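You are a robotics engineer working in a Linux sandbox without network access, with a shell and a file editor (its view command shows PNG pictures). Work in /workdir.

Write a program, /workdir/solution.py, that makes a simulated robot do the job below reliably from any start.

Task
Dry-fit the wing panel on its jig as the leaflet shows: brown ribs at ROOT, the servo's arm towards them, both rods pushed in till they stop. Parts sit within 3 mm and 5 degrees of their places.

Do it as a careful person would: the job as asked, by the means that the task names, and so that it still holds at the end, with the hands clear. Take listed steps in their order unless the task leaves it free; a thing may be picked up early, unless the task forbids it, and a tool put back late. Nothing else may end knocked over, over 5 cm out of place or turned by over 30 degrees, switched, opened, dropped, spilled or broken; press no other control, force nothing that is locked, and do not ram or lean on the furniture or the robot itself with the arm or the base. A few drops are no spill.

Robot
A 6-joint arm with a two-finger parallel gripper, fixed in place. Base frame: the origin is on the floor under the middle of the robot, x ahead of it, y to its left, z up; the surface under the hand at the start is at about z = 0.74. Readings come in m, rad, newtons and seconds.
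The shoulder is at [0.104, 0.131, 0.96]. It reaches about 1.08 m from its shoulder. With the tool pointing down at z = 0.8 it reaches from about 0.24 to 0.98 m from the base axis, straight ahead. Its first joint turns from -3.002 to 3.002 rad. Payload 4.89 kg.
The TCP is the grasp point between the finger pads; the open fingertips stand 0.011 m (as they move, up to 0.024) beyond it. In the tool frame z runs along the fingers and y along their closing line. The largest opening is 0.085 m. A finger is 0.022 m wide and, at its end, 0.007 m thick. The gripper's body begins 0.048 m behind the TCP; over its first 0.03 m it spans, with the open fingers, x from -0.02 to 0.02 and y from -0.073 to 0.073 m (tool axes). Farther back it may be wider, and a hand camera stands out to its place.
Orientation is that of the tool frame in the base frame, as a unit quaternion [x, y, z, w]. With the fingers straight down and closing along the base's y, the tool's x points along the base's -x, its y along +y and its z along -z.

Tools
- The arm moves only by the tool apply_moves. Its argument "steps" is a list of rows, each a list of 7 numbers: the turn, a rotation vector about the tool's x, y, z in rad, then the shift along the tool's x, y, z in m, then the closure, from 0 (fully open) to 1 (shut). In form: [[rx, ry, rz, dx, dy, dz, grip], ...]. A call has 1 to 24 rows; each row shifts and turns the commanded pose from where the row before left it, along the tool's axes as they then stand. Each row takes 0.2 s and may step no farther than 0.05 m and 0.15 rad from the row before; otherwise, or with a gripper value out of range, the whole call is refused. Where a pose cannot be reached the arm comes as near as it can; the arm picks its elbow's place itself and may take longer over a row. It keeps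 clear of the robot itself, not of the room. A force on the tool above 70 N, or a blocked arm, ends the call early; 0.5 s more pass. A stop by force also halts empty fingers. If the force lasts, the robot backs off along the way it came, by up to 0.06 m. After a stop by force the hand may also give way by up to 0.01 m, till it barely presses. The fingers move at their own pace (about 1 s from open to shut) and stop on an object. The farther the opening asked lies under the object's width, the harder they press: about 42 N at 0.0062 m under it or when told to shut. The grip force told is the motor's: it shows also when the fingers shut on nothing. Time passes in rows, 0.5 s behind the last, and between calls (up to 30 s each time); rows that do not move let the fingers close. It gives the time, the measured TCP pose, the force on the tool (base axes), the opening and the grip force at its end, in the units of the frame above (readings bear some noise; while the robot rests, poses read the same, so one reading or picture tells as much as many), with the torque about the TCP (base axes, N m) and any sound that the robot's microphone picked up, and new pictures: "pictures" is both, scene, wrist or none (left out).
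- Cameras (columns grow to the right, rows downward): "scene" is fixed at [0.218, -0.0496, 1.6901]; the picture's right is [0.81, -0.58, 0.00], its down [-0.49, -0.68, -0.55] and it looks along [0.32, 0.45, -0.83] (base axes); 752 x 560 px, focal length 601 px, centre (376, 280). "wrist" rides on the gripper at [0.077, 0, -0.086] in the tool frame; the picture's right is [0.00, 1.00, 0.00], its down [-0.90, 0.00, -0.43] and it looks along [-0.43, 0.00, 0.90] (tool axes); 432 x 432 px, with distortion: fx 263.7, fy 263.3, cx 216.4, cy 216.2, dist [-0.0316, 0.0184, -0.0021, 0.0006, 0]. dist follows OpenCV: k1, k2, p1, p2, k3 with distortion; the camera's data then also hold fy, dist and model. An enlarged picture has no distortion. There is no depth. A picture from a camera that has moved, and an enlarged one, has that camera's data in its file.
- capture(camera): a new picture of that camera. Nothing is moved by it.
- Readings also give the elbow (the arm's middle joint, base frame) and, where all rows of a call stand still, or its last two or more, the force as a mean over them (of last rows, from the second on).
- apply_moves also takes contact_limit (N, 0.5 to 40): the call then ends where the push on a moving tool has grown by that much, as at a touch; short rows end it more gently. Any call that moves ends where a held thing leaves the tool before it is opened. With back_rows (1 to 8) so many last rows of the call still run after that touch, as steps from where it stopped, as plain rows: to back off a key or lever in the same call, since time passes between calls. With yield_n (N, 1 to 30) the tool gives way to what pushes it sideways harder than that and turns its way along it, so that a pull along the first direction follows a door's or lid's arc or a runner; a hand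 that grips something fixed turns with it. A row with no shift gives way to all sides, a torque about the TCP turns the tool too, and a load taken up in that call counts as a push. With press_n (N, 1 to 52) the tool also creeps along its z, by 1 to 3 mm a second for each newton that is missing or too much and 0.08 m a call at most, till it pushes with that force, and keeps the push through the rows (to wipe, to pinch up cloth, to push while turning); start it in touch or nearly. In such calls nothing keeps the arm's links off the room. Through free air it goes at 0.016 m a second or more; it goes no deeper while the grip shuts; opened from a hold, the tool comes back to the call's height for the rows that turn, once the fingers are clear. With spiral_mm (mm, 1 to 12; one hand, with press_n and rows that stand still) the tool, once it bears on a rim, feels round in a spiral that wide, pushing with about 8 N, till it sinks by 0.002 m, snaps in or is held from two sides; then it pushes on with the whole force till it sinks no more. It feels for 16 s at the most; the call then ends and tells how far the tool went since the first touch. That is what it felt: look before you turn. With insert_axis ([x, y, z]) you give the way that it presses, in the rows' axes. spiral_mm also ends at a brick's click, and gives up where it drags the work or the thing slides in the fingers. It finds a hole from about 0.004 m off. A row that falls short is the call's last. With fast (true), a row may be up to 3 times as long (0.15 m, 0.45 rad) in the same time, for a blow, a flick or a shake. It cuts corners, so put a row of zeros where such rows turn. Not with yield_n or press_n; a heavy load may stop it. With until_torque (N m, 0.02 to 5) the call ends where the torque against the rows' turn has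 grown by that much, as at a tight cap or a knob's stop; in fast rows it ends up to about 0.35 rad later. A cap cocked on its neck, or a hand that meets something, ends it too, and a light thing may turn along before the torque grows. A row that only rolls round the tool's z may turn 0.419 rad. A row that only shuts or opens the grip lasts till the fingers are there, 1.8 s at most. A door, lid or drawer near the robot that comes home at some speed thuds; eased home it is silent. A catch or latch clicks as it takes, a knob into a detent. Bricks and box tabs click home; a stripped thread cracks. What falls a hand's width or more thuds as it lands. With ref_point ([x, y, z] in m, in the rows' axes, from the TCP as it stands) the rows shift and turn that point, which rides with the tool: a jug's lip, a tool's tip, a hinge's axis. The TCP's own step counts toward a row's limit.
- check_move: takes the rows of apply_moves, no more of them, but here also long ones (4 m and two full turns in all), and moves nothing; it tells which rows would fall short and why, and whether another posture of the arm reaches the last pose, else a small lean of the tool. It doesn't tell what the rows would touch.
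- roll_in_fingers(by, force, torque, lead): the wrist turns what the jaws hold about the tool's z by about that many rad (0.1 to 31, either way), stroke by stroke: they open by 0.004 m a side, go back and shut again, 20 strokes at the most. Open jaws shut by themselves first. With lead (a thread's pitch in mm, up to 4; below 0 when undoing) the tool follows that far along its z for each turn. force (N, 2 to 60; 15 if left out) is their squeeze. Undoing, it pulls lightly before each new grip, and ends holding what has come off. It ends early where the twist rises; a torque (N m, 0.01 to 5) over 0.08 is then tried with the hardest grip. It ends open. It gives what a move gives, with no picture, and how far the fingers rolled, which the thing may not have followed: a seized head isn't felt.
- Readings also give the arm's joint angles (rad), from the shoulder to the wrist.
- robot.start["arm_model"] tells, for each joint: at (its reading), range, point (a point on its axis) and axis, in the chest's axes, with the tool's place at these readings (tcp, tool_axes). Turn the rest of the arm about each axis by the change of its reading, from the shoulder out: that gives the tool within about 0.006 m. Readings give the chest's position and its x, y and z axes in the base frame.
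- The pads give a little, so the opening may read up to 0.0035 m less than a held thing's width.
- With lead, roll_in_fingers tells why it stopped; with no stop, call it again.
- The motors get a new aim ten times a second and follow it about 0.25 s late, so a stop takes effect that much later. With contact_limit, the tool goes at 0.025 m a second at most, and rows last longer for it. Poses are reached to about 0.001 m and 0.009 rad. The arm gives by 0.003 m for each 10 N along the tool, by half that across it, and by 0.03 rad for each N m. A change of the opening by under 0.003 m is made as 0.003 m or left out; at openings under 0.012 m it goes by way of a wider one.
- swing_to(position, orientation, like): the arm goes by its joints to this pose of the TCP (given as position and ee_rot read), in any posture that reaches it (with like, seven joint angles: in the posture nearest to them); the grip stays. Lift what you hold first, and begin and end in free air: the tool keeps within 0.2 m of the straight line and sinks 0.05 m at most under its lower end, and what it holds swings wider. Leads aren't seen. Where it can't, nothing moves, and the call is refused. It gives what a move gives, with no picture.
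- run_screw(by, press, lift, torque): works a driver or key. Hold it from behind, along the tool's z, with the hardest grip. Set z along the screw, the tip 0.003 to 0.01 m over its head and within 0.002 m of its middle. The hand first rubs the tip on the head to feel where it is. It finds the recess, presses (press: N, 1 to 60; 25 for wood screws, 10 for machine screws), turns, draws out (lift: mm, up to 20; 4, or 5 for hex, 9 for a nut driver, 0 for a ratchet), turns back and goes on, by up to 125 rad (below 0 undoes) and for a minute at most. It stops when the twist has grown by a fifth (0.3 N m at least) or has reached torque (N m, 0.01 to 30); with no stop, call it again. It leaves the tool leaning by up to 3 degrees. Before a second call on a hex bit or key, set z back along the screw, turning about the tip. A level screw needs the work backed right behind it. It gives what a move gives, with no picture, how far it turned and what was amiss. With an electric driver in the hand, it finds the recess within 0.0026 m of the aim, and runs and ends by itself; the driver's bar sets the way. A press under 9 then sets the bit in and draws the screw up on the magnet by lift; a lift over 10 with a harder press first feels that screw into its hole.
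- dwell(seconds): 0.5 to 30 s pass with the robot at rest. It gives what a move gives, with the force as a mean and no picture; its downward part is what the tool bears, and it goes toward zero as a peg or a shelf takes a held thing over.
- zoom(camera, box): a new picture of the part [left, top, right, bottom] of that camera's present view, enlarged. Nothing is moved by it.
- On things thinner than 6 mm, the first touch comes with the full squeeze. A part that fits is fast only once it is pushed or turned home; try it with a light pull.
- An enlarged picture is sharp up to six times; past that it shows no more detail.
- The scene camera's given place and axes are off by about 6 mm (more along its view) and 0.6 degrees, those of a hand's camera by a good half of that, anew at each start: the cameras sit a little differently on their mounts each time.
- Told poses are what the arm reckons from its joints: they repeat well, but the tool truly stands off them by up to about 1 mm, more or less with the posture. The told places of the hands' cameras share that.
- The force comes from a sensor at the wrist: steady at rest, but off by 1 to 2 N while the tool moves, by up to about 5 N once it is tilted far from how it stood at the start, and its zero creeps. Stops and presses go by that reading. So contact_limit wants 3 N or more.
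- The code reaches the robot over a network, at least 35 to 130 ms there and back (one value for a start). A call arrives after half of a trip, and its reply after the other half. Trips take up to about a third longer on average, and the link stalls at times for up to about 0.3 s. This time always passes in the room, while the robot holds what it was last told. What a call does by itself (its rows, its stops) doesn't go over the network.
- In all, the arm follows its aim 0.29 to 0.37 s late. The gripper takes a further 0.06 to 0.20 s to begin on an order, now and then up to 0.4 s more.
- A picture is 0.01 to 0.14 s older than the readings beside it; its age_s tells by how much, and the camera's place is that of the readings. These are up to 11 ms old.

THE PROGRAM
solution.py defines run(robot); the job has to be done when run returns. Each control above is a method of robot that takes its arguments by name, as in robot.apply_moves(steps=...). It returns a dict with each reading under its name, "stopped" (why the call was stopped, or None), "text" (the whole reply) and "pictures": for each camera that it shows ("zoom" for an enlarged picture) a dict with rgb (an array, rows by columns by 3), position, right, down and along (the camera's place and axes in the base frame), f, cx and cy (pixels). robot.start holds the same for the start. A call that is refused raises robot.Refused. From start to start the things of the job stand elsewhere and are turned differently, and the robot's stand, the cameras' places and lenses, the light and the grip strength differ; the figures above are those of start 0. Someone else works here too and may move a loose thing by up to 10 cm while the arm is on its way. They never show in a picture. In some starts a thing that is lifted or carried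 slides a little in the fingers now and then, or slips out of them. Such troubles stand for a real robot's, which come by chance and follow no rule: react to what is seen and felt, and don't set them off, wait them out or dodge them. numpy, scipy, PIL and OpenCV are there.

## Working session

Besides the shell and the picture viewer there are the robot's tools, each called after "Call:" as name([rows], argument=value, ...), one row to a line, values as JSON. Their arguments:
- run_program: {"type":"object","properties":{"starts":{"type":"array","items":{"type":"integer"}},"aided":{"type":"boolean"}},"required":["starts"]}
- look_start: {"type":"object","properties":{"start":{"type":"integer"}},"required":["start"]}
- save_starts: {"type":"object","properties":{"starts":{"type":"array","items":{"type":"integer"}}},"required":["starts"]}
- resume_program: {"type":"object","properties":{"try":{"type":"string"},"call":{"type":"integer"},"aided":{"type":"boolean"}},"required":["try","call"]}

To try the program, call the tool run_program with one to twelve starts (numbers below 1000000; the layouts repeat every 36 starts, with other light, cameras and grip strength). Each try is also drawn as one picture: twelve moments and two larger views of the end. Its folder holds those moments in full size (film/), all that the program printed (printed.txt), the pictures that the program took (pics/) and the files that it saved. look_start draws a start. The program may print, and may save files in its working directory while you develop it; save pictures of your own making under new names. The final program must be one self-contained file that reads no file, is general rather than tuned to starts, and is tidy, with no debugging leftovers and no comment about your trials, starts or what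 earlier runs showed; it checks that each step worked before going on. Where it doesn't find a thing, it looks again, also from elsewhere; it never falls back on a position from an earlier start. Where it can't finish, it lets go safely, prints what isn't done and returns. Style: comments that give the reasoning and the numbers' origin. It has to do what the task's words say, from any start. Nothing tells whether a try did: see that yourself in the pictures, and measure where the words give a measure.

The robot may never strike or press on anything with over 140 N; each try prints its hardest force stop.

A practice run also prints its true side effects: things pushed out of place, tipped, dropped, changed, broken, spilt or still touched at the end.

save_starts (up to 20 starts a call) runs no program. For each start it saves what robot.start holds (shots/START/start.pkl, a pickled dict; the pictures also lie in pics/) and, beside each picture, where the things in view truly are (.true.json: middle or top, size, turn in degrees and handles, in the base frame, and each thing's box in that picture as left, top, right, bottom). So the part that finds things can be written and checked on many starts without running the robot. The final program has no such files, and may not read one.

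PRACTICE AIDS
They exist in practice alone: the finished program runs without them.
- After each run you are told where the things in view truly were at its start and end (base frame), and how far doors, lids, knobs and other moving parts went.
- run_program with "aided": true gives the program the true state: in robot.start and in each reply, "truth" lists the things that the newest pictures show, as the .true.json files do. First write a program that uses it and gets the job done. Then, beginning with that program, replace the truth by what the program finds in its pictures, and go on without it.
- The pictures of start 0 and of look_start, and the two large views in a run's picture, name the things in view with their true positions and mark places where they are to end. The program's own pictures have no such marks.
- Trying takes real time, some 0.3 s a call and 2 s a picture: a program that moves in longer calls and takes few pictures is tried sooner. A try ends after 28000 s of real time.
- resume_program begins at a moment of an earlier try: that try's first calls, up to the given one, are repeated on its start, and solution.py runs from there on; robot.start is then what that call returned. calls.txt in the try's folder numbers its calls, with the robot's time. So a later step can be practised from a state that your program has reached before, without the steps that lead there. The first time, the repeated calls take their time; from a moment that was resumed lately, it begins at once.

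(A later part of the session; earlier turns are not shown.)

```bash
cd /workdir; cat src/60_grip.py src/70_job.py
```

```text
# ---------------------------------------------------------------------------------------------
# Choosing a grip
# ---------------------------------------------------------------------------------------------

@dataclass
class Grip:
    tool: np.ndarray                # the tool's pose in the part's axes while it holds it
    approach: np.ndarray            # the same before the fingers close, when it may lean sideways
    width: float
    cost: float
    balanced: bool                  # whether it is upright and over the part's centre of weight
    opening: float = None
    goal: np.ndarray = None

    @property
    def release(self):
        """The opening that lets the part go. Under 12 mm the fingers would open wider first."""
        return max(self.width + 5, 13)


def grips_on(part):
    """Every way to hold the part from above as it lies, the more natural the cheaper."""
    kind, solid = part.kind, part.kind.solid
    bearing = inverse(part.squared) @ part.bearing
    points = carry(inverse(bearing), solid.points)
    centre = carry(inverse(bearing), solid.centroid())[0]
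    landmarks = points[np.abs(solid.tangents[:, 0]) < 0.7, 0]
    for station in np.add(kind.stations, bearing[0, 0] * -solid.middle[0]):
        between = points[np.abs(points[:, 0] - station) < 11]
        bottom, top = between[:, 2].min(), between[:, 2].max()
        depths = kind.depths if part.upright else (min(top - bottom - 0.8, 20), (top - bottom) / 2)
        # A thin part swings square to fingers that lean sideways; a wide one would stay askew.
        sides = (0, -5, 5, -9, 9) if np.ptp(between[:, 1]) < 8.5 else (0,)
        for (rank, depth), flip, pitch, side in itertools.product(
                enumerate(depths), (0, 180), (0, -12, 12, -25, 25, -35, 35, -42, 42), sides):
            held = between[between[:, 2] > top - depth - 1, 1]
            tips = bearing @ shift(station, (held.min() + held.max()) / 2, top - depth)
            tool = turn("y", pitch) @ turn("z", flip) @ DOWN @ shift(z=-fingertip(np.ptp(held)))
            # The camera sees some 100 mm along the part on its own side, and needs a notch or an
            # end there. It sees less where it leans down towards the part.
            ahead = (landmarks - station) * (1 if flip else -1)
            blind = not ((ahead > -20) & (ahead < 95)).any()
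            low_camera = (pitch < 0) == (flip == 0)
            cost = abs(station - centre) / 25 + rank + abs(pitch) / (6 if low_camera else 10) + abs(side) / 2
            yield Grip(tips @ tool, tips @ turn("x", side) @ tool, np.ptp(held), cost + 5 * blind,
                       balanced=abs(station - centre) < 4.5 and not (pitch or side or rank))


def crowding(bench, part, pose, gap):
    """A cost for the gripper at this pose: infinite if it would touch the table, the jig, a part
    or something tall, and growing as it comes near them or goes into a rack."""
    gripper = bench.hand.gripper(gap)
    points, back = carry(pose, gripper.points), inverse(pose)
    if points[:, 2].min() < bench.table - 0.6 or bench.clutter.hits(points):
        return np.inf
    room = 3.0
    for solid, place in [(JIG, bench.jig), *bench.bodies(points[points[:, 2] < pose[2, 3] + 50], but=part)]:
        room = min(solid.clearance(carry(inverse(place), points), room),
                   gripper.clearance(carry(back @ place, solid.points), room))
        if room < 0.4:
            return np.inf
    bumps = sum(np.linalg.norm(bump - pose[:3, 3]) < 25 for bump in bench.bumps)
    return 1.5 * (3 - room) + 0.4 * bench.clutter.rack_depth(points) + 4 * bumps


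def choose_grip(bench, part, goals=(), balanced=False):
    """The cheapest grip that is clear and in reach both where the part lies and at one of the
    goals (poses of the part; none means anywhere). None if there is no such grip."""
    lying, best = part.squared, None
    for grip in sorted(grips_on(part), key=lambda grip: grip.cost):
        if best and grip.cost >= best.cost:
            break
        pose = lying @ grip.approach
        if (balanced and not grip.balanced) or not (reachable(pose) and reachable(shift(z=50) @ pose)):
            continue
        grip.cost += abs(posture(pose)[1]) / 200
        cost, grip.opening = min((crowding(bench, part, pose, gap) + (grip.width + 12 - gap) / 4, gap)
                                 for gap in (grip.width + 12, grip.release))
        if np.isfinite(cost) and goals:
            costs = [crowding(bench, part, goal @ grip.tool, grip.release) + abs(posture(goal @ grip.tool)[1]) / 200
                     if reachable(shift(z=70) @ goal @ grip.tool) else np.inf for goal in goals]
            cost, grip.goal = cost + min(costs), goals[np.argmin(costs)]
        grip.cost += cost
        if grip.cost < (best.cost if best else np.inf):
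            best = grip
    return best


# ---------------------------------------------------------------------------------------------
# The job
# ---------------------------------------------------------------------------------------------

ROD_START = 96      # a rod's nose stands 8 mm before the first rib when it is this far out
ROD_LEFT = 27       # the fingers stand 4 mm before the jig's end stops when it is this far out


class Job:
    def __init__(self, robot):
        self.hand = Hand(robot)
        self.bench = Bench(self.hand)
        self.kit = make_kit()
        self.part = self.grip = None    # what the hand holds, and how
        self.held = None                # that part's pose in the tool's axes, as last seen

    # Taking and carrying ---------------------------------------------------------------------

    def take(self, part, grip):
        """Grips and lifts the part. Returns whether it lies between the pads as planned."""
        hand, bench, kind = self.hand, self.bench, part.kind
        debug("plan", to_vector(part.squared @ grip.approach @ inverse(DOWN)) * [1, 1, 1, 57, 57, 57], grip.cost, grip.opening, grip.width)
        hand.open_to(grip.opening)
        # A last look from just above, in case someone has moved it meanwhile.
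        bench.go(shift(z=45) @ part.squared @ grip.approach, bench.table + 110)
        match = best_match(kind, [part.pose], [hand.picture()], (0.5, 0.7, 0.4, 1, 0.2, 0.3), bench.around(part))
        debug("hover", to_vector(inverse(part.pose) @ match.pose) * [1, 1, 1, 57, 57, 57])
        if match.edges < 0.4 * part.edges and match.colour < 0.6 * part.colour:
            bench.bumps.append((part.squared @ grip.approach)[:3, 3])
            raise Mishap(f"the {kind.name} is no longer where it was")
        part.pose = match.pose
        pose = part.squared @ grip.approach
        over = part.corners[:, 2].max() + 10 + fingertip(grip.opening) - pose[2, 3]
        stop = (hand.move(shift(z=min(over, 45)) @ pose, stride=5, contact_limit=5)
                or hand.move(pose, stride=1.5, contact_limit=4))
        if stop and hand.pose[2, 3] > pose[2, 3] + 1.5:
            bench.bumps.append(pose[:3, 3])
            raise Mishap(f"the fingers met something on their way down to the {kind.name}")
        if hand.force[2] > 3:
            hand.move(shift(z=1) @ hand.aim)
        picture = hand.picture()
        hand.open_to(0)
        debug("grip", stop and "stop", hand.gap, grip.width, hand.reading["grip_force"], hand.force, (picture.hand - pose)[:3, 3])
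        # The pads centre the part and square it up; its length, height and slope stay as they were.
        off = to_vector(inverse(pose) @ picture.hand)
        self.part, self.grip = part, grip
        self.held = inverse(grip.tool @ from_vector(off * (1, 0, 1, 0, 1, 0)))
        self.check_hold()
        as_planned, grip.width = abs(hand.gap - grip.width) < 3, hand.gap
        if hand.move(shift(z=20) @ hand.aim, stride=3, contact_limit=10):
            self.check_hold()
            self.let_go()
            bench.bumps.append(pose[:3, 3])
            raise Mishap(f"the {kind.name} is stuck")
        return as_planned

    def check_hold(self):
        """The thinnest part reads as 4 mm, and shut fingers as under 1 mm."""
        hand, part = self.hand, self.part
        part.pose = hand.pose @ self.held
        if hand.gap < 1.5:
            part.edges = 0
            self.part = None
            raise Mishap(f"the {part.kind.name} is not between the fingers")

    def carry_to(self, pose):
        """Takes the held part to the pose, 12 mm over the highest thing near its way."""
        hand, bench, solid = self.hand, self.bench, self.part.kind.solid
        tools = (hand.aim, pose @ inverse(self.held))
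        load = carry(self.held, solid.points[::3])
        hanging = max(-(np.vstack([load, hand.gripper(hand.gap).points]) @ tool[2, :3]).min() for tool in tools)
        ends = np.array([(*tool[:2, 3], bench.table) for tool in tools])
        near = bench.bodies(ends, but=self.part, margin=np.linalg.norm(load, axis=1).max() + 25)
        # The cradle and the tray's post are lower than a spar on the jig.
        top = max([bench.jig[2, 3] + 14, *[carry(at, body.extremes)[:, 2].max() for body, at in near]])
        try:
            bench.go(tools[1], top + 12 + hanging, load)
        finally:
            self.check_hold()

    def sight(self, picture):
        """Measures how the part sits in the fingers."""
        hand, kind = self.hand, self.part.kind
        pose = picture.hand @ self.held
        match = best_match(kind, [pose], [picture], (0.6, 0.2, 0.3, 0.3, 0.3, 0.2))
        wide = best_match(kind, [pose], [picture], (5, 0.2, 3, 0.3, 3, 0.2))
        debug("held", *[x for m in (match, wide) for x in (to_vector(inverse(pose) @ m.pose) * [1, 1, 1, 57, 57, 57], m.edges)])
        debug_truth(hand, Part(kind, pose, 0, 0), match, wide)
        self.held = inverse(picture.hand) @ match.pose

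    def offsets(self, goal, anew=True):
        """How the held part stands off the goal (a pose in the jig's axes): the move in the base
        frame that would take it there, and how far its corners are off along the jig's axes.
        With anew, it may have shifted in the fingers since the last look."""
        bench, part = self.bench, self.part
        self.check_hold()
        picture = self.hand.picture()
        if anew:
            self.sight(picture)
        part.pose = picture.hand @ self.held
        # The arm's reckoning is off by up to 1 mm, so the jig is fitted anew in the same picture.
        jig, score = fit_jig(bench.jig, [picture], (0.25, 0.04), bench.bodies(carry(bench.jig, JIG.extremes)))
        misses = carry(inverse(jig), part.corners) - carry(goal, part.kind.solid.extremes)
        debug("   jig", to_vector(inverse(bench.jig) @ jig)[:3], score, "miss", misses.mean(0), np.ptp(misses, axis=0) / 2)
        return jig @ goal @ inverse(part.pose), misses

    def line_up(self, goal, leeway, retreat):
        """Brings the held part to within leeway of the goal. The arm ignores shifts under 1 mm
        and turns under half a degree, so it goes away (by retreat) and comes back. Each turn
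        lands up to 0.3 degrees off, so the tool isn't turned again once its heading is good."""
        hand = self.hand
        for attempt in range(8):
            correction, misses = self.offsets(goal, anew=attempt == 0)
            allowed = np.multiply(leeway, 1 + attempt / 8)
            if (np.abs(misses) < allowed).all():
                return
            target = blend(hand.aim, correction @ hand.aim, 1 if attempt == 0 else 0.7)
            away = retreat @ target @ turn("z", 1.5)
            if (np.ptp(misses, axis=0) < 1.3 * allowed).all():
                share = 0.9 if np.abs(misses.mean(0)).max() > 1 else 0.6
                target = shift(*-share * self.bench.jig[:3, :3] @ misses.mean(0)) @ hand.aim
                away = retreat @ target
            hand.move(away, target, stride=6)

    def let_go(self):
        hand = self.hand
        self.part.pose = hand.pose @ self.held
        hand.open_to(self.grip.release)
        self.part = None
        hand.move(shift(z=45) @ hand.aim, stride=8)

    # Laying a part ready ---------------------------------------------------------------------

    def parking(self, lie):
        """A pose over bare table that the hand can give the held part, turned by lie."""
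        hand, bench, kind = self.hand, self.bench, self.part.kind
        for ground in bench.free_spots(kind):
            tools = []
            for way in (0, 180):
                tool = kind.laid(ground @ turn("z", way), [lie])[0] @ inverse(self.held)
                lowest = carry(tool, hand.gripper(hand.gap).points)[:, 2].min()
                tool = shift(z=max(bench.table + 0.5 - lowest, 0)) @ tool
                # Leant back by over 45 degrees, the wrist would come down on the table's edge.
                if (reachable(tool) and tool[0, 2] < 0.7
                        and np.isfinite(crowding(bench, self.part, tool, hand.gap))):
                    tools.append(tool)
            if tools:
                return min(tools, key=lambda tool: abs(posture(tool)[1])) @ self.held
        raise Mishap(f"there is no bare table on which to lay the {kind.name}")

    def park(self, lie):
        """Lowers the held part onto bare table until it, or the fingertips, touch."""
        self.carry_to(shift(z=22) @ self.parking(lie))
        self.hand.move(shift(z=-34) @ self.hand.aim, stride=1.5, contact_limit=4)
        self.check_hold()

    def stand_up(self):
        """Rights a thin part that is held flat, by its edges. The hand tips up until the part
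        stands on its foot on the lower pad and leans by 24 degrees: more than it takes to topple
        a spar (16), and less than it takes to slide. The fingers open a little, it falls towards
        the palm, and they shut on its faces."""
        hand, bench, solid = self.hand, self.bench, self.part.kind.solid
        # The hand tips towards the robot, in front of the jig. Its wrist then hangs 180 mm
        # under the TCP, and has to clear the wing.
        spot = carry(bench.jig, (-150, 0, 250))
        outward = shift(*spot) @ turn("z", np.degrees(np.arctan2(spot[1], spot[0])))
        rolled = DOWN @ turn("z", -90 if self.held[1, 2] > 0 else 90)
        self.carry_to(outward @ rolled @ self.held)
        stop = hand.move(outward @ turn("y", 114) @ rolled)
        if not stop:
            hand.open_to(self.grip.width + 4)
            hand.open_to(0)
        debug("topple", stop, hand.gap)
        toppled = hand.gap < solid.size[1] + 2
        if toppled:
            station = carry(inverse(self.held), (0, 0, 0))[0]
            foot = shift(z=fingertip(solid.size[1]) - 3.2)
            self.held = foot @ turn("z", 180 * (self.held[0, 0] > 0)) @ inverse(DOWN) @ shift(-station)
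            self.grip.width = solid.size[1]
        hand.move(outward @ rolled)
        self.check_hold()
        self.park(self.part.lie)
        if toppled:
            # Its foot is 3 mm inside the fingertips: it drops that far, and is squared up again.
            hand.open_to(self.grip.release)
            hand.open_to(0)
        self.let_go()

    def lay_ready(self, part):
        """Takes one step towards having the part upright, with room for the fingers."""
        kind, lie = part.kind, part.lie
        thin = kind.solid.size[1] < 5
        flat = thin and abs(part.pose[2, 1]) > 0.98
        grip = choose_grip(self.bench, part, balanced=True) if flat else None
        grip = grip or choose_grip(self.bench, part)
        if grip is None:
            raise Mishap(f"there is no room for the fingers round the {kind.name}")
        as_planned = self.take(part, grip)
        if as_planned and flat and grip.balanced:
            self.stand_up()
            return
        # How it now lies in a hand that points straight down.
        lie = Part(kind, DOWN @ self.held, 0, 0).lie if not as_planned else lie
        if not thin and not part.upright and as_planned:
            # Let go at 55 degrees, a stout part falls onto its next side.
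            lie = max((turn("x", degrees) @ lie for degrees in (55, -55)), key=lambda lie: lie[2, 2])
        self.park(lie)
        self.let_go()

    # Fitting ---------------------------------------------------------------------------------

    def set_down(self, place):
        """Lowers the held part into its place. Where it lands on a rim, it is lifted and tried
        again a little to one side."""
        hand, bench, kind = self.hand, self.bench, self.part.kind
        over = shift(z=kind.entry + 2.5) @ place
        self.carry_to(bench.jig @ over)
        for x, y in ((0, 0), (0, 0), (0, 0.5), (0, -0.5), (0.5, 0), (-0.5, 0)):
            self.line_up(shift(x, y) @ over, (0.35, 0.35, 1.5), shift(2, 2, 5))
            start = hand.aim
            stop = hand.move(shift(z=-kind.entry - 5) @ start, stride=1, contact_limit=4)
            left = self.offsets(place)[1][:, 2].max()
            debug("down", stop and stop[:40], left)
            if 1.8 < left < 8.5:
                # It stands on the slots' bevels, which need some 8 N to push the arm aside.
                hand.move(shift(z=-left - 6) @ hand.aim, stride=1, contact_limit=10)
                left = self.offsets(place)[1][:, 2].max()
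                debug("press", left)
            if left < 2.5:
                self.part.place = place
                self.let_go()
                return
            hand.move(shift(z=(start - hand.aim)[2, 3]) @ hand.aim, stride=5)
        raise Mishap(f"the {kind.name} will not go into its place")

    def thread(self, place):
        """Threads the held rod through the brown ribs as far as the fingers can follow."""
        hand, bench, part = self.hand, self.bench, self.part
        forward, before = bench.jig[:3, 1], shift(y=-ROD_START) @ place
        self.carry_to(bench.jig @ before)
        for x, z in ((0, 0), (0, 0), (0, 1.2), (0, -1.2), (1, 0), (-1, 0), (0, 2.5), (0, -2.5)):
            self.line_up(shift(x, 0, z) @ before, (0.45, 1.5, 0.6), shift(*-5 * forward + (2, 0, 2)))
            start = hand.aim
            stop = hand.move(shift(*(ROD_START - ROD_LEFT) * forward) @ start, stride=1.5, contact_limit=6)
            gone = (hand.pose - start)[:3, 3] @ forward
            debug("thread", stop and stop[:40], hand.force, gone)
            self.offsets(place)
            if carry(inverse(bench.jig), part.middle)[1] > place[1, 3] - ROD_LEFT - 8:
                self.let_go()
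                return
            hand.move(shift(*-gone * forward) @ hand.aim, stride=4)
        raise Mishap(f"the {part.kind.name} will not go through the holes")

    def push_home(self, rod, place):
        """Pushes the rod's tail with the side of the shut fingers until it stops."""
        hand, bench = self.hand, self.bench
        forward = bench.jig[:3, 1]
        x, home, z = carry(place, rod.kind.solid.middle)
        left = home - carry(inverse(bench.jig), rod.middle)[1]
        # The fingers are 22 mm wide, and start 8 mm behind the tail.
        tips = bench.jig @ shift(x, home - left - ROD_LENGTH / 2 - 19, z - 5)
        behind = min([tips @ turn("z", way) @ DOWN @ shift(z=-fingertip(0)) for way in (-90, 90)],
                     key=lambda pose: abs(posture(pose)[1] - posture(hand.aim)[1]))
        hand.open_to(0)
        bench.go(shift(z=20) @ behind, behind[2, 3] + 60)
        if hand.move(behind, stride=2, contact_limit=4):
            raise Mishap(f"the fingers met something behind the {rod.kind.name}")
        stop = hand.move(shift(*(left + 13) * forward) @ behind, stride=1, contact_limit=5)
        debug("push", stop and stop[:40], hand.force, carry(inverse(bench.jig), hand.pose[:3, 3]))
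        rod.pose, rod.place = bench.jig @ place, place
        back = shift(*-8 * forward) @ hand.aim
        hand.move(back, shift(z=45) @ back, stride=10)

    def misfit(self, part, place):
        """How far the part's ends are off their places along the jig's axes, at most."""
        kind = part.kind
        pose = inverse(self.bench.jig) @ part.pose
        ends = kind.solid.middle + np.outer((-0.5, 0.5), (kind.solid.size[0], 0, 0))
        if not kind.rod and pose[2, 2] < np.cos(np.radians(8)):
            return np.full(3, np.inf)
        return min((np.abs(carry(pose, way) - carry(place, ends)).max(0)
                    for way in [ends, ends[::-1]][:1 + kind.symmetric]), key=max)

    def advance(self, part, place):
        """Takes the next step that brings the part to its place."""
        bench, kind = self.bench, part.kind
        if kind.rod and (self.misfit(part, place) < (3, 60, 4)).all():
            self.push_home(part, place)
            return
        places = [place, place @ turn("z", 180)] if kind.symmetric else [place]
        goals = [bench.jig @ shift(y=-ROD_LEFT * kind.rod) @ way for way in places]
        grip = choose_grip(bench, part, goals) if part.upright else None
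        if grip is None:
            self.lay_ready(part)
            return
        place = places[[goal is grip.goal for goal in goals].index(True)]
        if not self.take(part, grip):
            raise Mishap(f"the {kind.name} sits askew between the fingers")
        if kind.rod:
            self.thread(place)
            self.push_home(part, place)
        else:
            self.set_down(place)

    def fetch(self, kind, part):
        """The part (or else the handiest loose one of its kind), as a close look now shows it."""
        bench = self.bench
        loose = [other for other in bench.parts if other.kind is kind and other.place is None]
        if part is None and loose:
            part = min(loose, key=lambda other: (not other.upright, np.linalg.norm(other.middle - bench.jig[:3, 3])))
        if part is None:
            return bench.find(kind)
        if part.edges and bench.confirm(part):
            return part
        if part in bench.parts:
            bench.parts.remove(part)
        return bench.find(kind, part.middle)

    def free_hand(self):
        """After a mishap: lays down what is held, and rises clear."""
        hand = self.hand
        try:
            if self.part:
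                self.check_hold()
                self.park(self.part.lie)
        except Trouble:
            pass
        if self.part:
            self.let_go()
        hand.move(shift(z=max(self.bench.table + 110 - hand.aim[2, 3], 0)) @ hand.aim, stride=15)

    def fit(self, kind, place, part=None):
        """Works on a part until a close look shows it in its place."""
        for _ in range(25):
            try:
                part = self.fetch(kind, part)
                debug("seen", self.hand.robot.n, carry(inverse(self.bench.jig), part.middle).round(1), "h%d tilt %d" % (heading(part.bearing), np.degrees(np.arccos(part.pose[2, 2]))), part.edges, part.colour, "mis %.1f" % self.misfit(part, place).max(), seen_truth(self.hand, part))
                # The task allows 3 mm; the rest is kept for the error of the look.
                if self.misfit(part, place).max() < 2.2:
                    part.place = place
                    return
                part.place = None
                self.advance(part, place)
            except Mishap as mishap:
                print(f"Trying again: {mishap}.")
                debug("MISHAP", mishap)
                self.free_hand()
        raise Trouble(f"the {kind.name} could not be fitted")
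```

```bash
cd /workdir; cat dev/dbg.py dev/t_run.py dev/off.py dev/lg.sh dev/build.sh dev/mont.py; nproc; free -g; ls runs | tail -20; du -sh runs
```

```text
import pickle,time,os
np.set_printoptions(precision=2,suppress=True,linewidth=200)
def debug(*a):
    with open('log.txt','a') as f: print(*[('%.2f'%x if isinstance(x,float) else x) for x in a],file=f)
class Counting:
    def __init__(s,r): s.r=r; s.n=0; s.truth=None; s.start=r.start; s.Refused=r.Refused
    def __getattr__(s,k):
        f=getattr(s.r,k)
        def g(**a):
            s.n+=1; r=f(**a)
            if r.get('truth') is not None and k in('capture','zoom'): s.truth=r['truth']
            if 'position' in r and k not in('capture','zoom'):
                with open('moves.txt','a') as o: print(s.n,k,len(a.get('steps',[])),{x:y for x,y in a.items() if x!='steps'},'t=%.1f'%r['time_s'],np.array(r['position'])*1000,'gap %.1f'%(1000*r['finger_gap']),'F',np.array(r['force']),'T',np.array(r['wrist_torque']),r['stopped'] or '',*[l for l in r['text'].split('\n') if 'sound' in l.lower()],file=o)
            return r
        return g
def seen_truth(hand,part):
    T=hand.robot.truth
    if not T: return ''
    T=T['things'] if isinstance(T,dict) else T
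    T=[t for t in T if 'centre' in t]
    if not T: return ''
    t=min(T,key=lambda t:np.linalg.norm(np.array(t['centre'])*1000-part.middle))
    return 'TRUE %s %s yaw %s tilt %s'%(t['name'][:8],np.array(t['centre'])*1000-part.middle,t.get('yaw'),t.get('tilt'))
def dump(bench,name):
    h=bench.hand; r=h.robot; h.robot=None; rd=h.reading; h.reading={k:v for k,v in rd.items() if k!='pictures'}
    pickle.dump(dict(jig=bench.jig,mount=h.mount_error,white=h.white,tt=h.table_tint,aim=h.aim,closure=h.closure,
        clutter=dict(bench.clutter.__dict__,heights=bench.clutter.heights.astype(np.int16)),
        parts=[(p.kind.name,p.pose,p.edges,p.colour,p.place) for p in bench.parts]),open(name,'wb'))
    h.robot=r; h.reading=rd
def debug_plan(plan,c):
    cv2.imwrite('plan.png',np.hstack([np.clip(plan.rgb[...,::-1],0,255),np.dstack([np.clip(c.heights+40*c.racks,0,255),np.clip(c.heights,0,255),np.clip(c.heights+60*~c.bare,0,255)])]).astype(np.uint8))
def debug_truth(hand,*parts):
    T=hand.robot.truth
    if not T: return
    T=T['things'] if isinstance(T,dict) else T
    T=[t for t in T if 'centre' in t]
    if not T: return
    t=min(T,key=lambda t:np.linalg.norm(np.array(t['centre'])*1000-parts[0].middle))
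    debug('truth',hand.robot.n,t['name'],*[(np.array(t['centre'])*1000-p.middle)@parts[0].pose[:3,:3] for p in parts],t.get('yaw'),t.get('tilt'))
def restore(job,name):
    d=pickle.load(open(name,'rb')); b=job.bench; h=job.hand; K={k.name:k for k in job.kit}
    b.jig=d['jig']; h.mount_error=d['mount']; h.white=d['white']; h.table_tint=d['tt']; h.aim=d['aim']; h.closure=d['closure']
    b.clutter=Clutter.__new__(Clutter); b.clutter.__dict__=d['clutter']
    b.parts=[Part(K[a[0]],*a[1:]) for a in d['parts']]
def run(robot):
    robot=Counting(robot); t0=time.time(); job=Job(robot); b=job.bench
    if robot.start['time_s']>0:
        name=open('/workdir/dev/resume.txt').read().strip(); restore(job,name); robot.n=int(name.split('/s')[-1][:-4])
    else:
        b.calibrate(b.find_jig()); b.survey([k for k in job.kit for _ in k.places])
        for p in b.parts: debug('FOUND',p.kind.name,p.middle,heading(p.pose),p.upright,p.edges,p.colour)
    for kind in job.kit:
        for place in kind.places[sum(p.kind is kind and p.place is not None for p in b.parts):]:
            debug('=====',kind.name,robot.n,time.time()-t0); dump(b,'s%d.pkl'%robot.n)
            try: job.fit(kind,place)
            except Trouble as t:
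                debug('TROUBLE',t); print(t); job.hand.picture(); job.hand.scene(); return
    job.hand.open_to(85); b.go(b.jig@shift(-60,0,300)@DOWN,0); job.hand.picture()
import sys,json,glob,pickle,time; sys.path.insert(0,'/workdir')
import solution
from solution import *
from PIL import Image,ImageDraw
class FakeRobot:
    start={'ee_rot':[0,1,0,0],'position':[.6,0,1],'finger_gap':.0852}
def load(f,hand,gap=None):
    d=json.load(open(f[:-4]+'.json')); d['rgb']=np.array(Image.open(f).convert('RGB'))
    p=Picture(d,hand); p.file=f
    if gap is not None: p.gap=gap
    return p
NAMES={'root rib':'brown rib','wing joiner rod':'black rod','locating rod':'steel rod'}
KIT={k.name:k for k in make_kit()}
def truth(s):
    out=[]
    for t in json.load(open(glob.glob(f'/workdir/shots/{s%36}/pics/*scene*.true.json')[0]))['things']:
        k=KIT[NAMES.get(t['name'],t['name'])]; yaw=t['yaw']
        if 'rib' in k.name or 'plate' in k.name: yaw+=90
        if 'trailing' in k.name: yaw+=180
        out.append((k,shift(*np.array(t['centre'])*1000)@turn('z',yaw)@turn('x',-90 if t['tilt']>60 else 0)@shift(*-k.solid.middle),t))
    return out
def draw(p,items,scale=2,crop=None):
    im=Image.fromarray(np.clip(p.rgb,0,255).astype(np.uint8)).resize((p.rgb.shape[1]*scale,p.rgb.shape[0]*scale),Image.BICUBIC); d=ImageDraw.Draw(im)
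    for solid,pose,col in items:
        w=carry(pose,solid.points); eye=carry(inverse(pose),p.camera[:3,3])
        w=w[~solid.blocks(solid.points,eye)]
        for u,v in (p.project(w)+.5)*scale-.5: d.point((round(u),round(v)),fill=col)
    return im
def montage(ims,cols,out='/tmp/m1.png'):
    w=max(i.width for i in ims);h=max(i.height for i in ims)
    M=Image.new('RGB',(w*cols,h*((len(ims)+cols-1)//cols)))
    for k,im in enumerate(ims): M.paste(im,(k%cols*w,k//cols*h))
    M.save(out)
np.set_printoptions(precision=2,suppress=True,linewidth=170)
solution.debug=lambda *a: None
import os
def state(run,n=None):
    fs=sorted(glob.glob(f'/workdir/runs/{run}*/s*.pkl'),key=lambda f:int(f.split('/s')[-1][:-4]))
    f=fs[0] if n is None else [x for x in fs if int(x.split('/s')[-1][:-4])<=n][-1]
    job=Job(FakeRobot()); solution.restore(job,f); job.dir=os.path.dirname(f)
    # picture files by call number
    calls=[l.split() for l in open(job.dir+'/calls.txt')]; calls=[int(c[0]) for c in calls if len(c)>3 and c[3] in('zoom','capture')]
    pics=[p for p in sorted(glob.glob(job.dir+'/pics/*.png'),key=lambda p:int(os.path.basename(p).split('_')[0])) if not os.path.basename(p).startswith('000')]
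    job.files=dict(zip(calls[len(calls)-len(pics):],pics)); job.K={k.name:k for k in job.kit}
    gaps={int(l.split()[0]):float(l.split('gap ')[1].split()[0]) for l in open(job.dir+'/moves.txt')}
    job.pic=lambda c: load(job.files[c],job.hand,gaps[max(k for k in gaps if k<c)])
    job.pics=lambda a,b: [job.pic(c) for c in sorted(job.files) if a<=c<=b]
    return job
#!/bin/bash
# lg.sh run : compact log
grep -v '^match\|^bar\|^held\|^redness\|^hover\|^   jig\|^truth\|^FOUND' /workdir/runs/$1/log.txt | cut -c1-150 | sed 's/stopped in row/r/; s/: the force on the tool//'
#!/bin/bash
# build.sh [extra files...]: concatenates src/*.py (+ extras) into solution.py
cd /workdir; cat src/[0-9]*.py "$@" > solution.py; python3 -m py_compile solution.py
import sys,glob
from PIL import Image
# usage: mont.py out cols size files...
out,cols,size=sys.argv[1],int(sys.argv[2]),int(sys.argv[3]);fs=sys.argv[4:]
ims=[Image.open(f).convert('RGB') for f in fs]
ims=[im.resize((size,int(size*im.height/im.width)),Image.LANCZOS) if size else im for im in ims]
w=max(i.width for i in ims);h=max(i.height for i in ims)
M=Image.new('RGB',(w*cols,h*((len(ims)+cols-1)//cols)))
for k,im in enumerate(ims): M.paste(im,(k%cols*w,k//cols*h))
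M.save(out)
2
               total        used        free      shared  buff/cache   available
Mem:               3           0           3           0           0           3
Swap:              0           0           0
012_start36
013_start42
014_start42
015_start43
015_start44
016_start43
017_start43
018_start42
018_start43
019_start42
020_start42
021_start37
021_start38
021_start39
021_start42
022_start38
023_start36
023_start38
023_start42
023_start53
1.4G	runs
```

```bash
cd /workdir; dev/lg.sh 023_start42 | cut -c1-170 | head -220
```

```text
jig [574.12 378.88 756.85  -0.     0.    -0.  ] 0.69
calibrate [574.58 379.71 757.58  -0.     0.    -0.  ] 0.80 [-0.31 -1.62 -0.76 -5.31  2.77 -1.12]
===== slotted spar 55 82.33
seen 62 [  69.1 -207.8  -10.9] h0 tilt 0 0.56 0.7429036 mis 369.8 TRUE slotted  [0.47 0.13 0.34] yaw 1.0 tilt 0
plan [643.53 171.87 767.54   0.     0.     0.65] 0.41 16.03 4.03
grip None 4.10 4.03 33.50 [0.1 0.3 0.1] [-0.17 -0.66 -0.98]
down r 14 0.17
seen 92 [-31.7   0.5   6.9] h90 tilt 0 0.58 0.9332275 mis 0.5 TRUE slotted  [0.15 0.74 0.53] yaw 90.0 tilt 0
===== slotted spar 92 124.36
seen 98 [  65.6 -251.     0.8] h179 tilt 0 0.63 0.8846181 mis 412.5 TRUE slotted  [0.03 0.37 0.55] yaw -1.0 tilt 0
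plan [639.97 128.63 779.33   0.     0.    -0.92] 0.41 16.03 4.03
grip None 4.10 4.03 33.40 [0.  0.1 1. ] [ 0.19 -0.45  0.1 ]
down r 14 0.05
seen 130 [27.9  0.4  7.2] h-89 tilt 0 0.59 0.87845564 mis 0.4 TRUE slotted  [ 0.48 -0.05  0.27] yaw 90.0 tilt 0
===== leading edge strip 130 159.98
seen 136 [  69.6 -294.1    2.1] h0 tilt 0 0.53 0.973621 mis 458.2 TRUE leading  [-0.    0.47  0.23] yaw 0.0 tilt 0
plan [644.    85.53 777.28   0.     0.    -0.02] 5.57 19.03 14.03
grip None 13.90 14.03 37.10 [0.4 0.  1.3] [ 0.21 -0.39  0.16]
down r 13 0.43
seen 158 [-76.9  -0.4   7.9] h-90 tilt 0 0.40 0.9681784 mis 0.4 TRUE leading  [0.35 0.64 0.44] yaw -90.0 tilt 0
===== trailing edge strip 158 187.42
seen 164 [  69.6 -325.    -0. ] h179 tilt 0 0.64 0.9897086 mis 489.0 TRUE trailing [0.02 0.33 0.37] yaw 0.0 tilt 0
plan [643.98  54.67 777.9    0.     0.    -0.03] 2.12 25.03 13.03
grip None 13.30 13.03 37.20 [0.4 1.3 0.8] [-0.04 -0.49 -1.39]
down r 13 0.78
seen 198 [77.6  0.   5.7] h90 tilt 1 0.37 0.95090246 mis 0.4 TRUE trailing [-0.17  0.32  0.82] yaw -90.0 tilt 0
===== servo tray 198 218.46
seen 202 [163.9  70.4   0.6] h0 tilt 0 0.48 0.9743934 mis 165.9 TRUE trailing [-86.58 -70.02   6.03] yaw -90.0 tilt 0
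plan [738.58 450.02 774.93   0.     0.     0.05] 0.25 43.03 31.03
grip None 30.80 31.03 37.20 [ 0.2 -0.3  0.8] [ 0.24 -0.1  -0.37]
down r 7  4.14
press 4.09
down r 10 0.51
seen 232 [-1.6  0.2 14.5] h0 tilt 0 0.51 0.992586 mis 0.4 TRUE slotted  [-29.96   0.06  -7.03] yaw 90.0 tilt 0
===== servo 232 248.73
seen 237 [134.2 191.8  -5.2] h-168 tilt 1 0.37 0.8395163 mis 204.7 TRUE pale rib [-139.88   42.59    9.89] yaw -90.0 tilt 0
plan [710.65 571.76 768.61   0.     0.    11.12] 3.29 42.03 30.03
grip None 29.90 30.03 36.90 [ 0.2 -0.2  0.6] [ 0.11 -0.13 -1.21]
down r 11 1.33
seen 259 [-1.5 -1.9 25. ] h-90 tilt 0 0.35 0.5192185 mis 1.3 TRUE slotted  [ 29.94   2.16 -17.62] yaw 90.0 tilt 0
===== brown rib 259 277.88
seen 264 [ -6.6 262.6   4.1] h0 tilt 0 0.59 0.96990174 mis 416.6 TRUE root rib [0.79 0.65 0.49] yaw -90.0 tilt 0
plan [562.71 642.35 786.88   0.     0.    -0.04] 0.32 16.03 4.03
grip None 4.10 4.03 33.70 [0.3 1.4 0.6] [-0.26 -0.88 -0.23]
down r 14 8.01
press 8.03
down r 14 7.98
press 7.92
down r 13 7.93
press 7.87
down r 14 7.92
press 7.95
down r 14 8.11
press 8.12
down r 14 7.92
press 7.81
MISHAP the brown rib will not go into its place
try [398.83 378.97 741.82] 0.58 0.7755095
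seen 369 [-175.7   -0.   -16. ] h91 tilt 89 0.57 0.5930029 mis inf TRUE root rib [0.18 0.18 0.19] yaw -91.0 tilt 90
plan [399.22 374.33 764.06   0.     0.    91.1 ] 0.34 39.53 27.53
grip None 27.50 27.53 36.70 [ 0.3 -0.3  0.5] [-0.49  0.06 -0.2 ]
topple None 3.60
seen 396 [-165.    -1.5   -4.2] h89 tilt 0 0.63 0.90130794 mis 241.0 TRUE root rib [0.38 0.64 0.39] yaw 0.0 tilt 0
plan [409.61 372.86 778.99   0.     0.    89.51] 0.39 16.03 4.03
grip None 4.10 4.03 33.80 [-0.1 -0.4  0.3] [-0.37 -0.25 -0.05]
down r 21 0.02
seen 421 [   1.  -153.9   13.8] h0 tilt 0 0.52 0.96111 mis 0.5 TRUE root rib [0.51 0.23 0.51] yaw -90.0 tilt 0
===== brown rib 421 498.77
try [569.87 754.   782.83] 0.42 0.77097154
try [568.63 757.54 760.13] 0.61 0.96842384
seen 483 [ -6.5 378.4   4.5] h0 tilt 0 0.58 0.92549336 mis 488.5 TRUE root rib [0.6  0.84 0.1 ] yaw -90.0 tilt 0
plan [517.9  758.19 786.4    0.     0.    -0.03] 2.19 16.03 4.03
grip None 4.10 4.03 33.20 [ 0.5  1.2 -0.1] [ 0.5  -0.77 -0.72]
down r 22 0.28
seen 512 [   0.3 -109.7   13.9] h0 tilt 0 0.52 0.9508551 mis 0.3 TRUE root rib [ 1.18 -0.02  0.46] yaw -90.0 tilt 0
===== pale rib 512 594.84
seen 517 [ -6.5 233.9   3.6] h0 tilt 0 0.59 0.90997756 mis 300.0 TRUE pale rib [0.76 0.34 0.96] yaw -90.0 tilt 0
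plan [562.74 613.67 786.42   0.     0.    -0.03] 0.36 16.03 4.03
grip None 4.10 4.03 33.20 [0.2 0.4 0.3] [-0.33 -0.75 -0.36]
down r 22 -0.55
seen 548 [  0.7 -65.5  13.9] h0 tilt 0 0.49 0.91713667 mis 0.7 TRUE pale rib [0.72 0.78 0.45] yaw -90.0 tilt 0
===== pale rib 548 641.52
seen 554 [ -6.3 320.3   4.2] h0 tilt 0 0.55 0.89254045 mis 342.3 TRUE pale rib [0.49 0.96 0.42] yaw -90.0 tilt 0
plan [518.01 700.09 786.08   0.     0.    -0.06] 2.22 16.03 4.03
grip None 4.10 4.03 33.40 [0.7 0.4 0.4] [ 0.07 -0.44  0.04]
down r 10 12.02
down r 12 9.77
down r 9  12.13
down r 10 12.24
down r 7  14.18
down r 12 9.50
MISHAP the pale rib will not go into its place
seen 627 [-164.9   -1.1   -4.4] h89 tilt 0 0.57 0.934293 mis 240.9 TRUE pale rib [0.33 0.26 0.57] yaw 0.0 tilt 0
plan [409.63 328.24 777.94   0.     0.    89.48] 2.29 16.03 4.03
grip None 4.10 4.03 33.20 [0.9 0.1 0.7] [ 0.06  0.01 -0.13]
down r 8  14.30
down r 21 1.71
seen 666 [  1.2 -22.   13.8] h0 tilt 0 0.47 0.91274834 mis 0.7 TRUE pale rib [0.2  0.29 0.59] yaw -90.0 tilt 0
===== pale rib 666 810.10
seen 672 [ -6.4 349.4   4.3] h0 tilt 0 0.57 0.9417244 mis 327.4 TRUE pale rib [0.52 0.9  0.29] yaw -90.0 tilt 0
plan [517.98 729.12 786.21   0.     0.    -0.02] 2.24 16.03 4.03
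grip None 4.10 4.03 33.60 [0.3 0.  0.2] [-0.32 -0.37 -0.51]
down r 22 -0.01
seen 697 [ 0.4 22.4 13.7] h0 tilt 0 0.49 0.91210896 mis 0.5 TRUE pale rib [ 1.03 -0.08  0.71] yaw -90.0 tilt 0
===== pale rib 697 850.33
try [568.41 786.81 761.21] 0.56 0.89166546
seen 729 [ -6.6 407.4   4.3] h0 tilt 0 0.59 0.92986864 mis 341.5 TRUE pale rib [0.66 0.87 0.38] yaw -90.0 tilt 0
plan [547.87 787.14 786.81  -0.   -11.94  -0.01] 2.88 16.03 4.03
grip None 4.10 4.03 33.40 [0.7 0.  0.5] [-0.22  0.16  0.03]
down r 21 0.21
seen 756 [ 0.2 66.  14.2] h0 tilt 0 0.45 0.9382012 mis 0.3 TRUE pale rib [1.13 0.29 0.27] yaw -90.0 tilt 0
===== pale rib 756 921.57
try [556.76 828.02 742.78] 0.24 0.34200513
try [514.81 814.71 798.04] 0.42 0.18535353
try [511.55 816.01 760.45] 0.29 0.20252016
try [511.46 815.79 766.45] 0.29 0.20127678
try [517.42 815.94 758.25] 0.51 0.442673
try [514.85 816.03 773.93] 0.46 0.23917916
try [566.31 827.37 741.53] 0.27 0.36817265
try [512.02 816.12 791.58] 0.45 0.2030109
try [559.75 827.63 760.41] 0.23 0.35138726
TROUBLE no further pale rib is to be seen
```

```bash
cd /workdir; awk '/===== brown rib 259/,/MISHAP/' runs/023_start42/log.txt | cut -c1-200 | head -50; echo; awk '/===== brown rib 421/,/^seen/' runs/023_start42/log.txt | cut -c1-200 | head -30; echo; awk '/===== pale rib 756/,/^bar/' runs/023_start42/log.txt | cut -c1-200 | head -20; grep FOUND runs/023_start42/log.txt
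```

```text
===== brown rib 259 277.88
redness 0.14 [ 0.26 -0.22 -1.07]
match brown rib 0.58/0.97/266
redness 0.14 [ 0.26 -0.22 -1.07]
redness 0.14 [ 0.26 -0.22 -1.07]
redness 0.14 [ 0.26 -0.22 -1.12]
redness 0.04 [ 0.04 -0.09 -1.34]
redness 0.03 [ 0.03 -0.07 -1.39]
redness 0.03 [ 0.02 -0.06 -1.36]
redness 0.04 [ 0.04 -0.08 -1.38]
match brown rib 0.59/0.97/266 0.58/0.97/265 0.34/0.88/105 0.07/0.19/0 0.07/0.18/0 0.05/0.19/0 0.07/0.20/0
redness 0.14 [ 0.26 -0.22 -1.07]
match brown rib 0.59/0.97/266
seen 264 [ -6.6 262.6   4.1] h0 tilt 0 0.59 0.96990174 mis 416.6 TRUE root rib [0.79 0.65 0.49] yaw -90.0 tilt 0
plan [562.71 642.35 786.88   0.     0.    -0.04] 0.32 16.03 4.03
redness 0.12 [ 0.24 -0.22 -1.24]
match brown rib 0.65/0.92/99
hover [ 0.02 -0.23  0.06  0.05 -0.   -0.02]
grip None 4.10 4.03 33.70 [0.3 1.4 0.6] [-0.26 -0.88 -0.23]
redness 0.12 [ 0.22 -0.17 -1.09]
match brown rib 0.39/0.57/26
redness 0.12 [ 0.22 -0.17 -1.07]
match brown rib 0.47/0.62/37
held [ 0.11 -0.02 -0.01  0.02  0.    0.01] 0.39 [-1.43 -0.05 -3.28  0.03  3.06 -0.02] 0.47
truth 275 root rib [-0.37  0.73 -8.13] [-0.47  0.75 -8.12] [ 0.31  0.78 -4.8 ] -90.00 1
   jig [ 0.   -0.16 -0.05] 0.89 miss [ 0.46 -0.28  0.02] [0.01 0.11 0.06]
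   jig [ 0.   -0.18 -0.06] 0.89 miss [ 0.34 -0.47  0.11] [0.01 0.1  0.05]
   jig [ 0.   -0.08  0.  ] 0.89 miss [0.63 0.48 0.74] [0.06 0.18 0.31]
   jig [-0.    0.04  0.04] 0.90 miss [-0.1  -0.41 -0.72] [0.   0.07 0.02]
   jig [ 0.25 -0.22 -0.03] 0.78 miss [-0.85  0.41  0.19] [0.05 0.13 0.25]
   jig [ 0.   -0.03  0.02] 0.91 miss [0.64 0.14 0.22] [0.06 0.09 0.31]
   jig [ 0.   -0.04  0.01] 0.90 miss [ 0.16 -0.47  0.05] [0.01 0.08 0.06]
redness 0.13 [ 0.22 -0.15 -1.07]
match brown rib 0.40/0.58/26
redness 0.13 [ 0.22 -0.16 -1.08]
match brown rib 0.45/0.63/33
held [-0.11 -0.01 -0.01  0.01 -0.   -0.08] 0.40 [-0.37 -0.01 -2.68  0.01  3.11 -0.08] 0.45
truth 289 root rib [-0.07  0.72 -7.65] [ 0.04  0.73 -7.64] [-0.46  0.73 -4.92] -90.00 0
   jig [ 0.   -0.06 -0.02] 0.95 miss [-0.03 -0.35  8.  ] [0.   0.13 0.02]
down stopped in row 14: the force on the tool 8.01
redness 0.12 [ 0.21 -0.15 -1.07]
match brown rib 0.40/0.58/26
redness 0.12 [ 0.21 -0.16 -1.07]
match brown rib 0.45/0.63/35
held [-0.06 -0.05 -0.01  0.01 -0.01 -0.09] 0.40 [-0.31 -0.08 -2.68  0.01  3.08 -0.11] 0.45
truth 291 root rib [ 0.01  0.76 -7.65] [ 0.07  0.81 -7.65] [-0.44  0.84 -4.92] -90.00 0
   jig [ 0.   -0.06 -0.01] 0.94 miss [-0.06 -0.45  8.  ] [0.01 0.24 0.03]
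press 8.03
redness 0.12 [ 0.22 -0.15 -1.09]
match brown rib 0.43/0.55/27

===== brown rib 421 498.77
bar brown rib 1 [539. 466. 741.  90.]
redness 0.11 [ 0.21 -0.17 -0.99]
redness 0.11 [ 0.21 -0.17 -0.99]
match brown rib 0.41/0.82/132 0.41/0.79/129
bar brown rib 1 [539. 289. 741.  90.]
redness 0.11 [ 0.21 -0.17 -1.06]
redness 0.10 [ 0.21 -0.17 -1.08]
match brown rib 0.35/0.79/111 0.33/0.81/107
bar brown rib 1 [568. 701. 741.   0.]
redness 0.03 [ 0.21 -0.31 -0.64]
redness 0.03 [ 0.21 -0.31 -0.64]
match brown rib 0.52/0.38/39 0.51/0.37/39
bar brown rib 1 [602. 464. 741.  90.]
redness 0.12 [ 0.2  -0.15 -1.01]
redness 0.12 [ 0.2  -0.15 -1.  ]
match brown rib 0.45/0.85/165 0.45/0.81/160
bar brown rib 1 [602. 292. 741.  90.]
redness 0.12 [ 0.2  -0.14 -1.01]
redness 0.12 [ 0.2  -0.14 -0.99]
match brown rib 0.40/0.80/136 0.39/0.82/137
bar brown rib 2 [541. 288. 741.  93.]
redness 0.02 [-0.02  0.06 -0.5 ]
redness 0.01 [-0.02  0.05 -0.07]
redness 0.01 [-0.03  0.07 -0.23]
redness 0.02 [-0.02  0.06 -0.53]
match brown rib 0.14/0.18/0 0.09/0.12/0 0.10/0.15/0 0.14/0.17/0
bar brown rib 2 [567. 727. 741.   0.]
redness 0.02 [-0.03 -0.03 -1.1 ]
redness 0.02 [-0.03 -0.03 -1.13]

===== pale rib 756 921.57
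bar pale rib 1 [570. 314. 741.   0.]
FOUND top spar [643.79  22.9  754.41] -0.00 True 0.79 0.95100284
FOUND trailing edge strip [643.94  54.07 757.57] -179.99 True 0.67 0.9865193
FOUND pale rib [568.02 699.78 763.09] 179.87 True 0.67 0.95140386
FOUND top spar [799.33 -34.33 742.55] 2.02 True 0.67 0.93672025
FOUND leading edge strip [643.97  85.02 759.64] -0.01 True 0.56 0.9701855
FOUND servo tray [738.73 448.97 758.4 ] -0.05 True 0.54 0.9720489
FOUND slotted spar [640.1  127.59 758.6 ] 179.09 True 0.55 0.9290051
FOUND brown rib [568.54 641.76 760.95] -0.01 True 0.54 0.8866607
FOUND slotted spar [643.78 171.09 746.75] 0.66 True 0.57 0.84284395
FOUND tip plate [567.94 670.5  766.96] -179.81 True 0.64 0.74595743
FOUND pale rib [568.48 728.78 761.85] 0.05 True 0.55 0.80437726
FOUND pale rib [568.53 612.68 761.5 ] 0.01 True 0.51 0.8234489
FOUND steel rod [753.26 273.65 762.02] 90.67 True 0.44 0.9341027
FOUND servo [708.6  570.83 751.69] -168.80 True 0.43 0.95647955
FOUND black rod [717.33 274.07 763.87] 89.65 True 0.42 0.97205
```

View /workdir/runs/023_start42/plan.png

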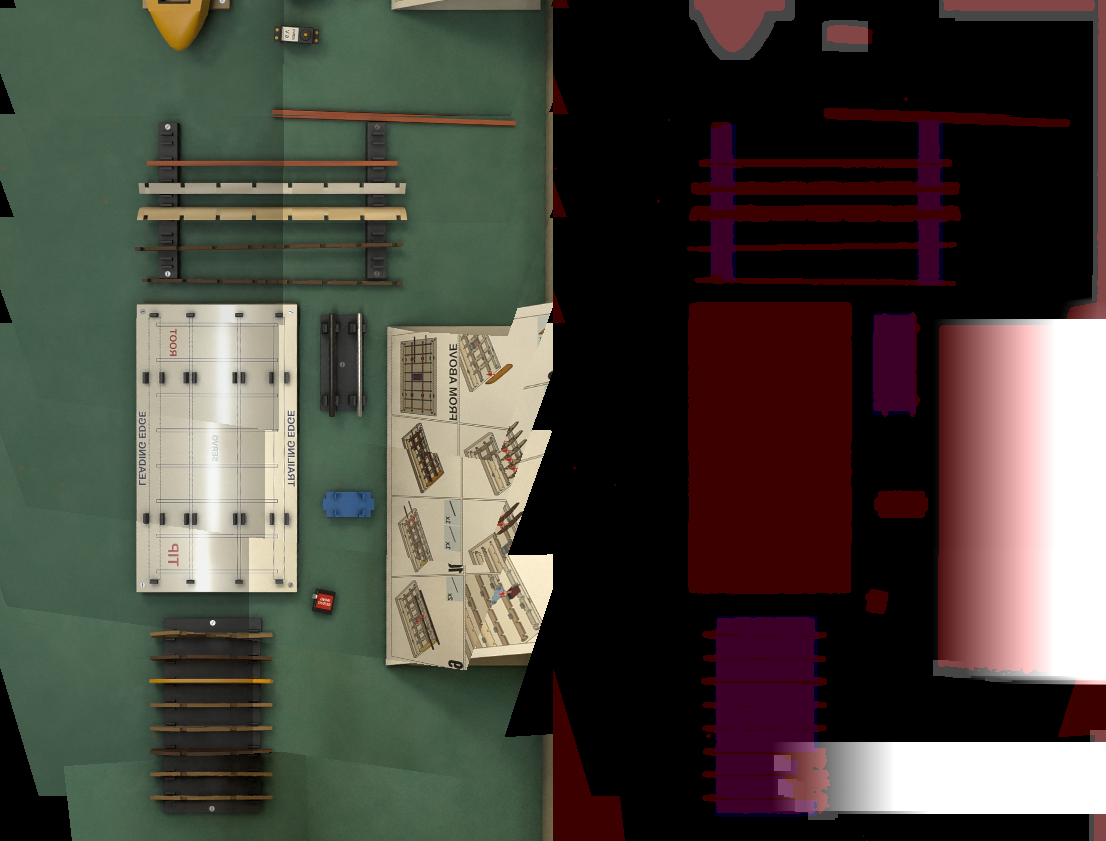

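```bash
cd /workdir; sed -n '1,/FOUND/p' runs/023_start42/log.txt | grep -v redness | grep -A1 'bar.*rib' | grep -v '^--' | paste - - | cut -c1-170
```

```text
bar brown rib 1 [568. 642. 749.   0.]	match brown rib 0.54/0.89/204 0.36/0.89/106
bar brown rib 1 [568. 701. 749.   0.]	match brown rib 0.57/0.38/44 0.53/0.37/42
bar brown rib 1 [568. 729. 749.   0.]	match brown rib 0.51/0.36/34 0.37/0.36/21
bar brown rib 1 [727. 126. 749.   0.]	match brown rib 0.35/0.82/120 0.38/0.82/133
bar brown rib 1 [722. 172. 749.   0.]	match brown rib 0.44/0.82/142 0.44/0.81/144
bar pale rib 1 [568. 701. 749.   0.]	match pale rib 0.69/0.93/145 0.67/0.95/150
bar pale rib 1 [568. 729. 749.   0.]	match pale rib 0.55/0.80/85 0.42/0.89/64
bar pale rib 1 [568. 613. 749.   0.]	match pale rib 0.51/0.82/172 0.34/0.84/92
bar pale rib 1 [514. 787. 749.   0.]	match pale rib 0.22/0.10/3 0.25/0.29/14
bar pale rib 1 [514. 817. 749.   0.]	match pale rib 0.26/0.11/5 0.28/0.21/12
bar pale rib 1 [528. 669. 749.   0.]	match pale rib 0.30/0.04/1 0.30/0.11/4
bar pale rib 1 [568. 641. 749.   0.]	match pale rib 0.24/0.15/7 0.16/0.15/0
bar pale rib 1 [728. 126. 749.   0.]	match pale rib 0.31/0.27/29 0.32/0.28/32
bar brown rib 2 [567. 727. 749.   0.]	match brown rib 0.12/0.12/0 0.06/0.11/0 0.07/0.10/0 0.12/0.14/0
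bar brown rib 2 [568. 642. 749.   0.]	match brown rib 0.14/0.18/2 0.06/0.13/0 0.08/0.15/0 0.17/0.20/4
bar brown rib 2 [568. 609. 749.   0.]	match brown rib 0.13/0.15/0 0.07/0.11/0 0.08/0.11/0 0.10/0.14/0
bar brown rib 2 [568. 699. 749.   0.]	match brown rib 0.21/0.15/2 0.08/0.08/0 0.07/0.10/0 0.18/0.14/2
bar brown rib 2 [518. 758. 749.   0.]	match brown rib 0.10/0.03/0 0.06/0.09/0 0.03/0.00/0 0.11/0.09/0
bar pale rib 2 [568. 613. 749.   0.]	match pale rib 0.08/0.26/0 0.10/0.31/0 0.08/0.23/0 0.11/0.30/0
bar pale rib 2 [568. 727. 749.   0.]	match pale rib 0.16/0.37/2 0.06/0.18/0 0.06/0.23/0 0.14/0.39/2
bar pale rib 2 [569. 703. 749.   0.]	match pale rib 0.11/0.14/0 0.32/0.37/26 0.34/0.37/26 0.09/0.10/0
bar pale rib 2 [685.  86. 749.   0.]	match pale rib 0.15/0.27/1 0.14/0.21/2 0.13/0.22/1 0.15/0.27/1
bar pale rib 2 [568. 668. 749.   0.]	match pale rib 0.13/0.11/0 0.06/0.15/0 0.09/0.16/0 0.13/0.09/0
bar pale rib 2 [550. 819. 749.   0.]	match pale rib 0.11/0.22/0 0.21/0.33/15 0.23/0.33/18 0.10/0.17/0
bar pale rib 2 [ 550. -168.  749.    0.]	match pale rib 0.03/0.17/0 0.05/0.08/0 0.05/0.28/0 0.04/0.08/0
```

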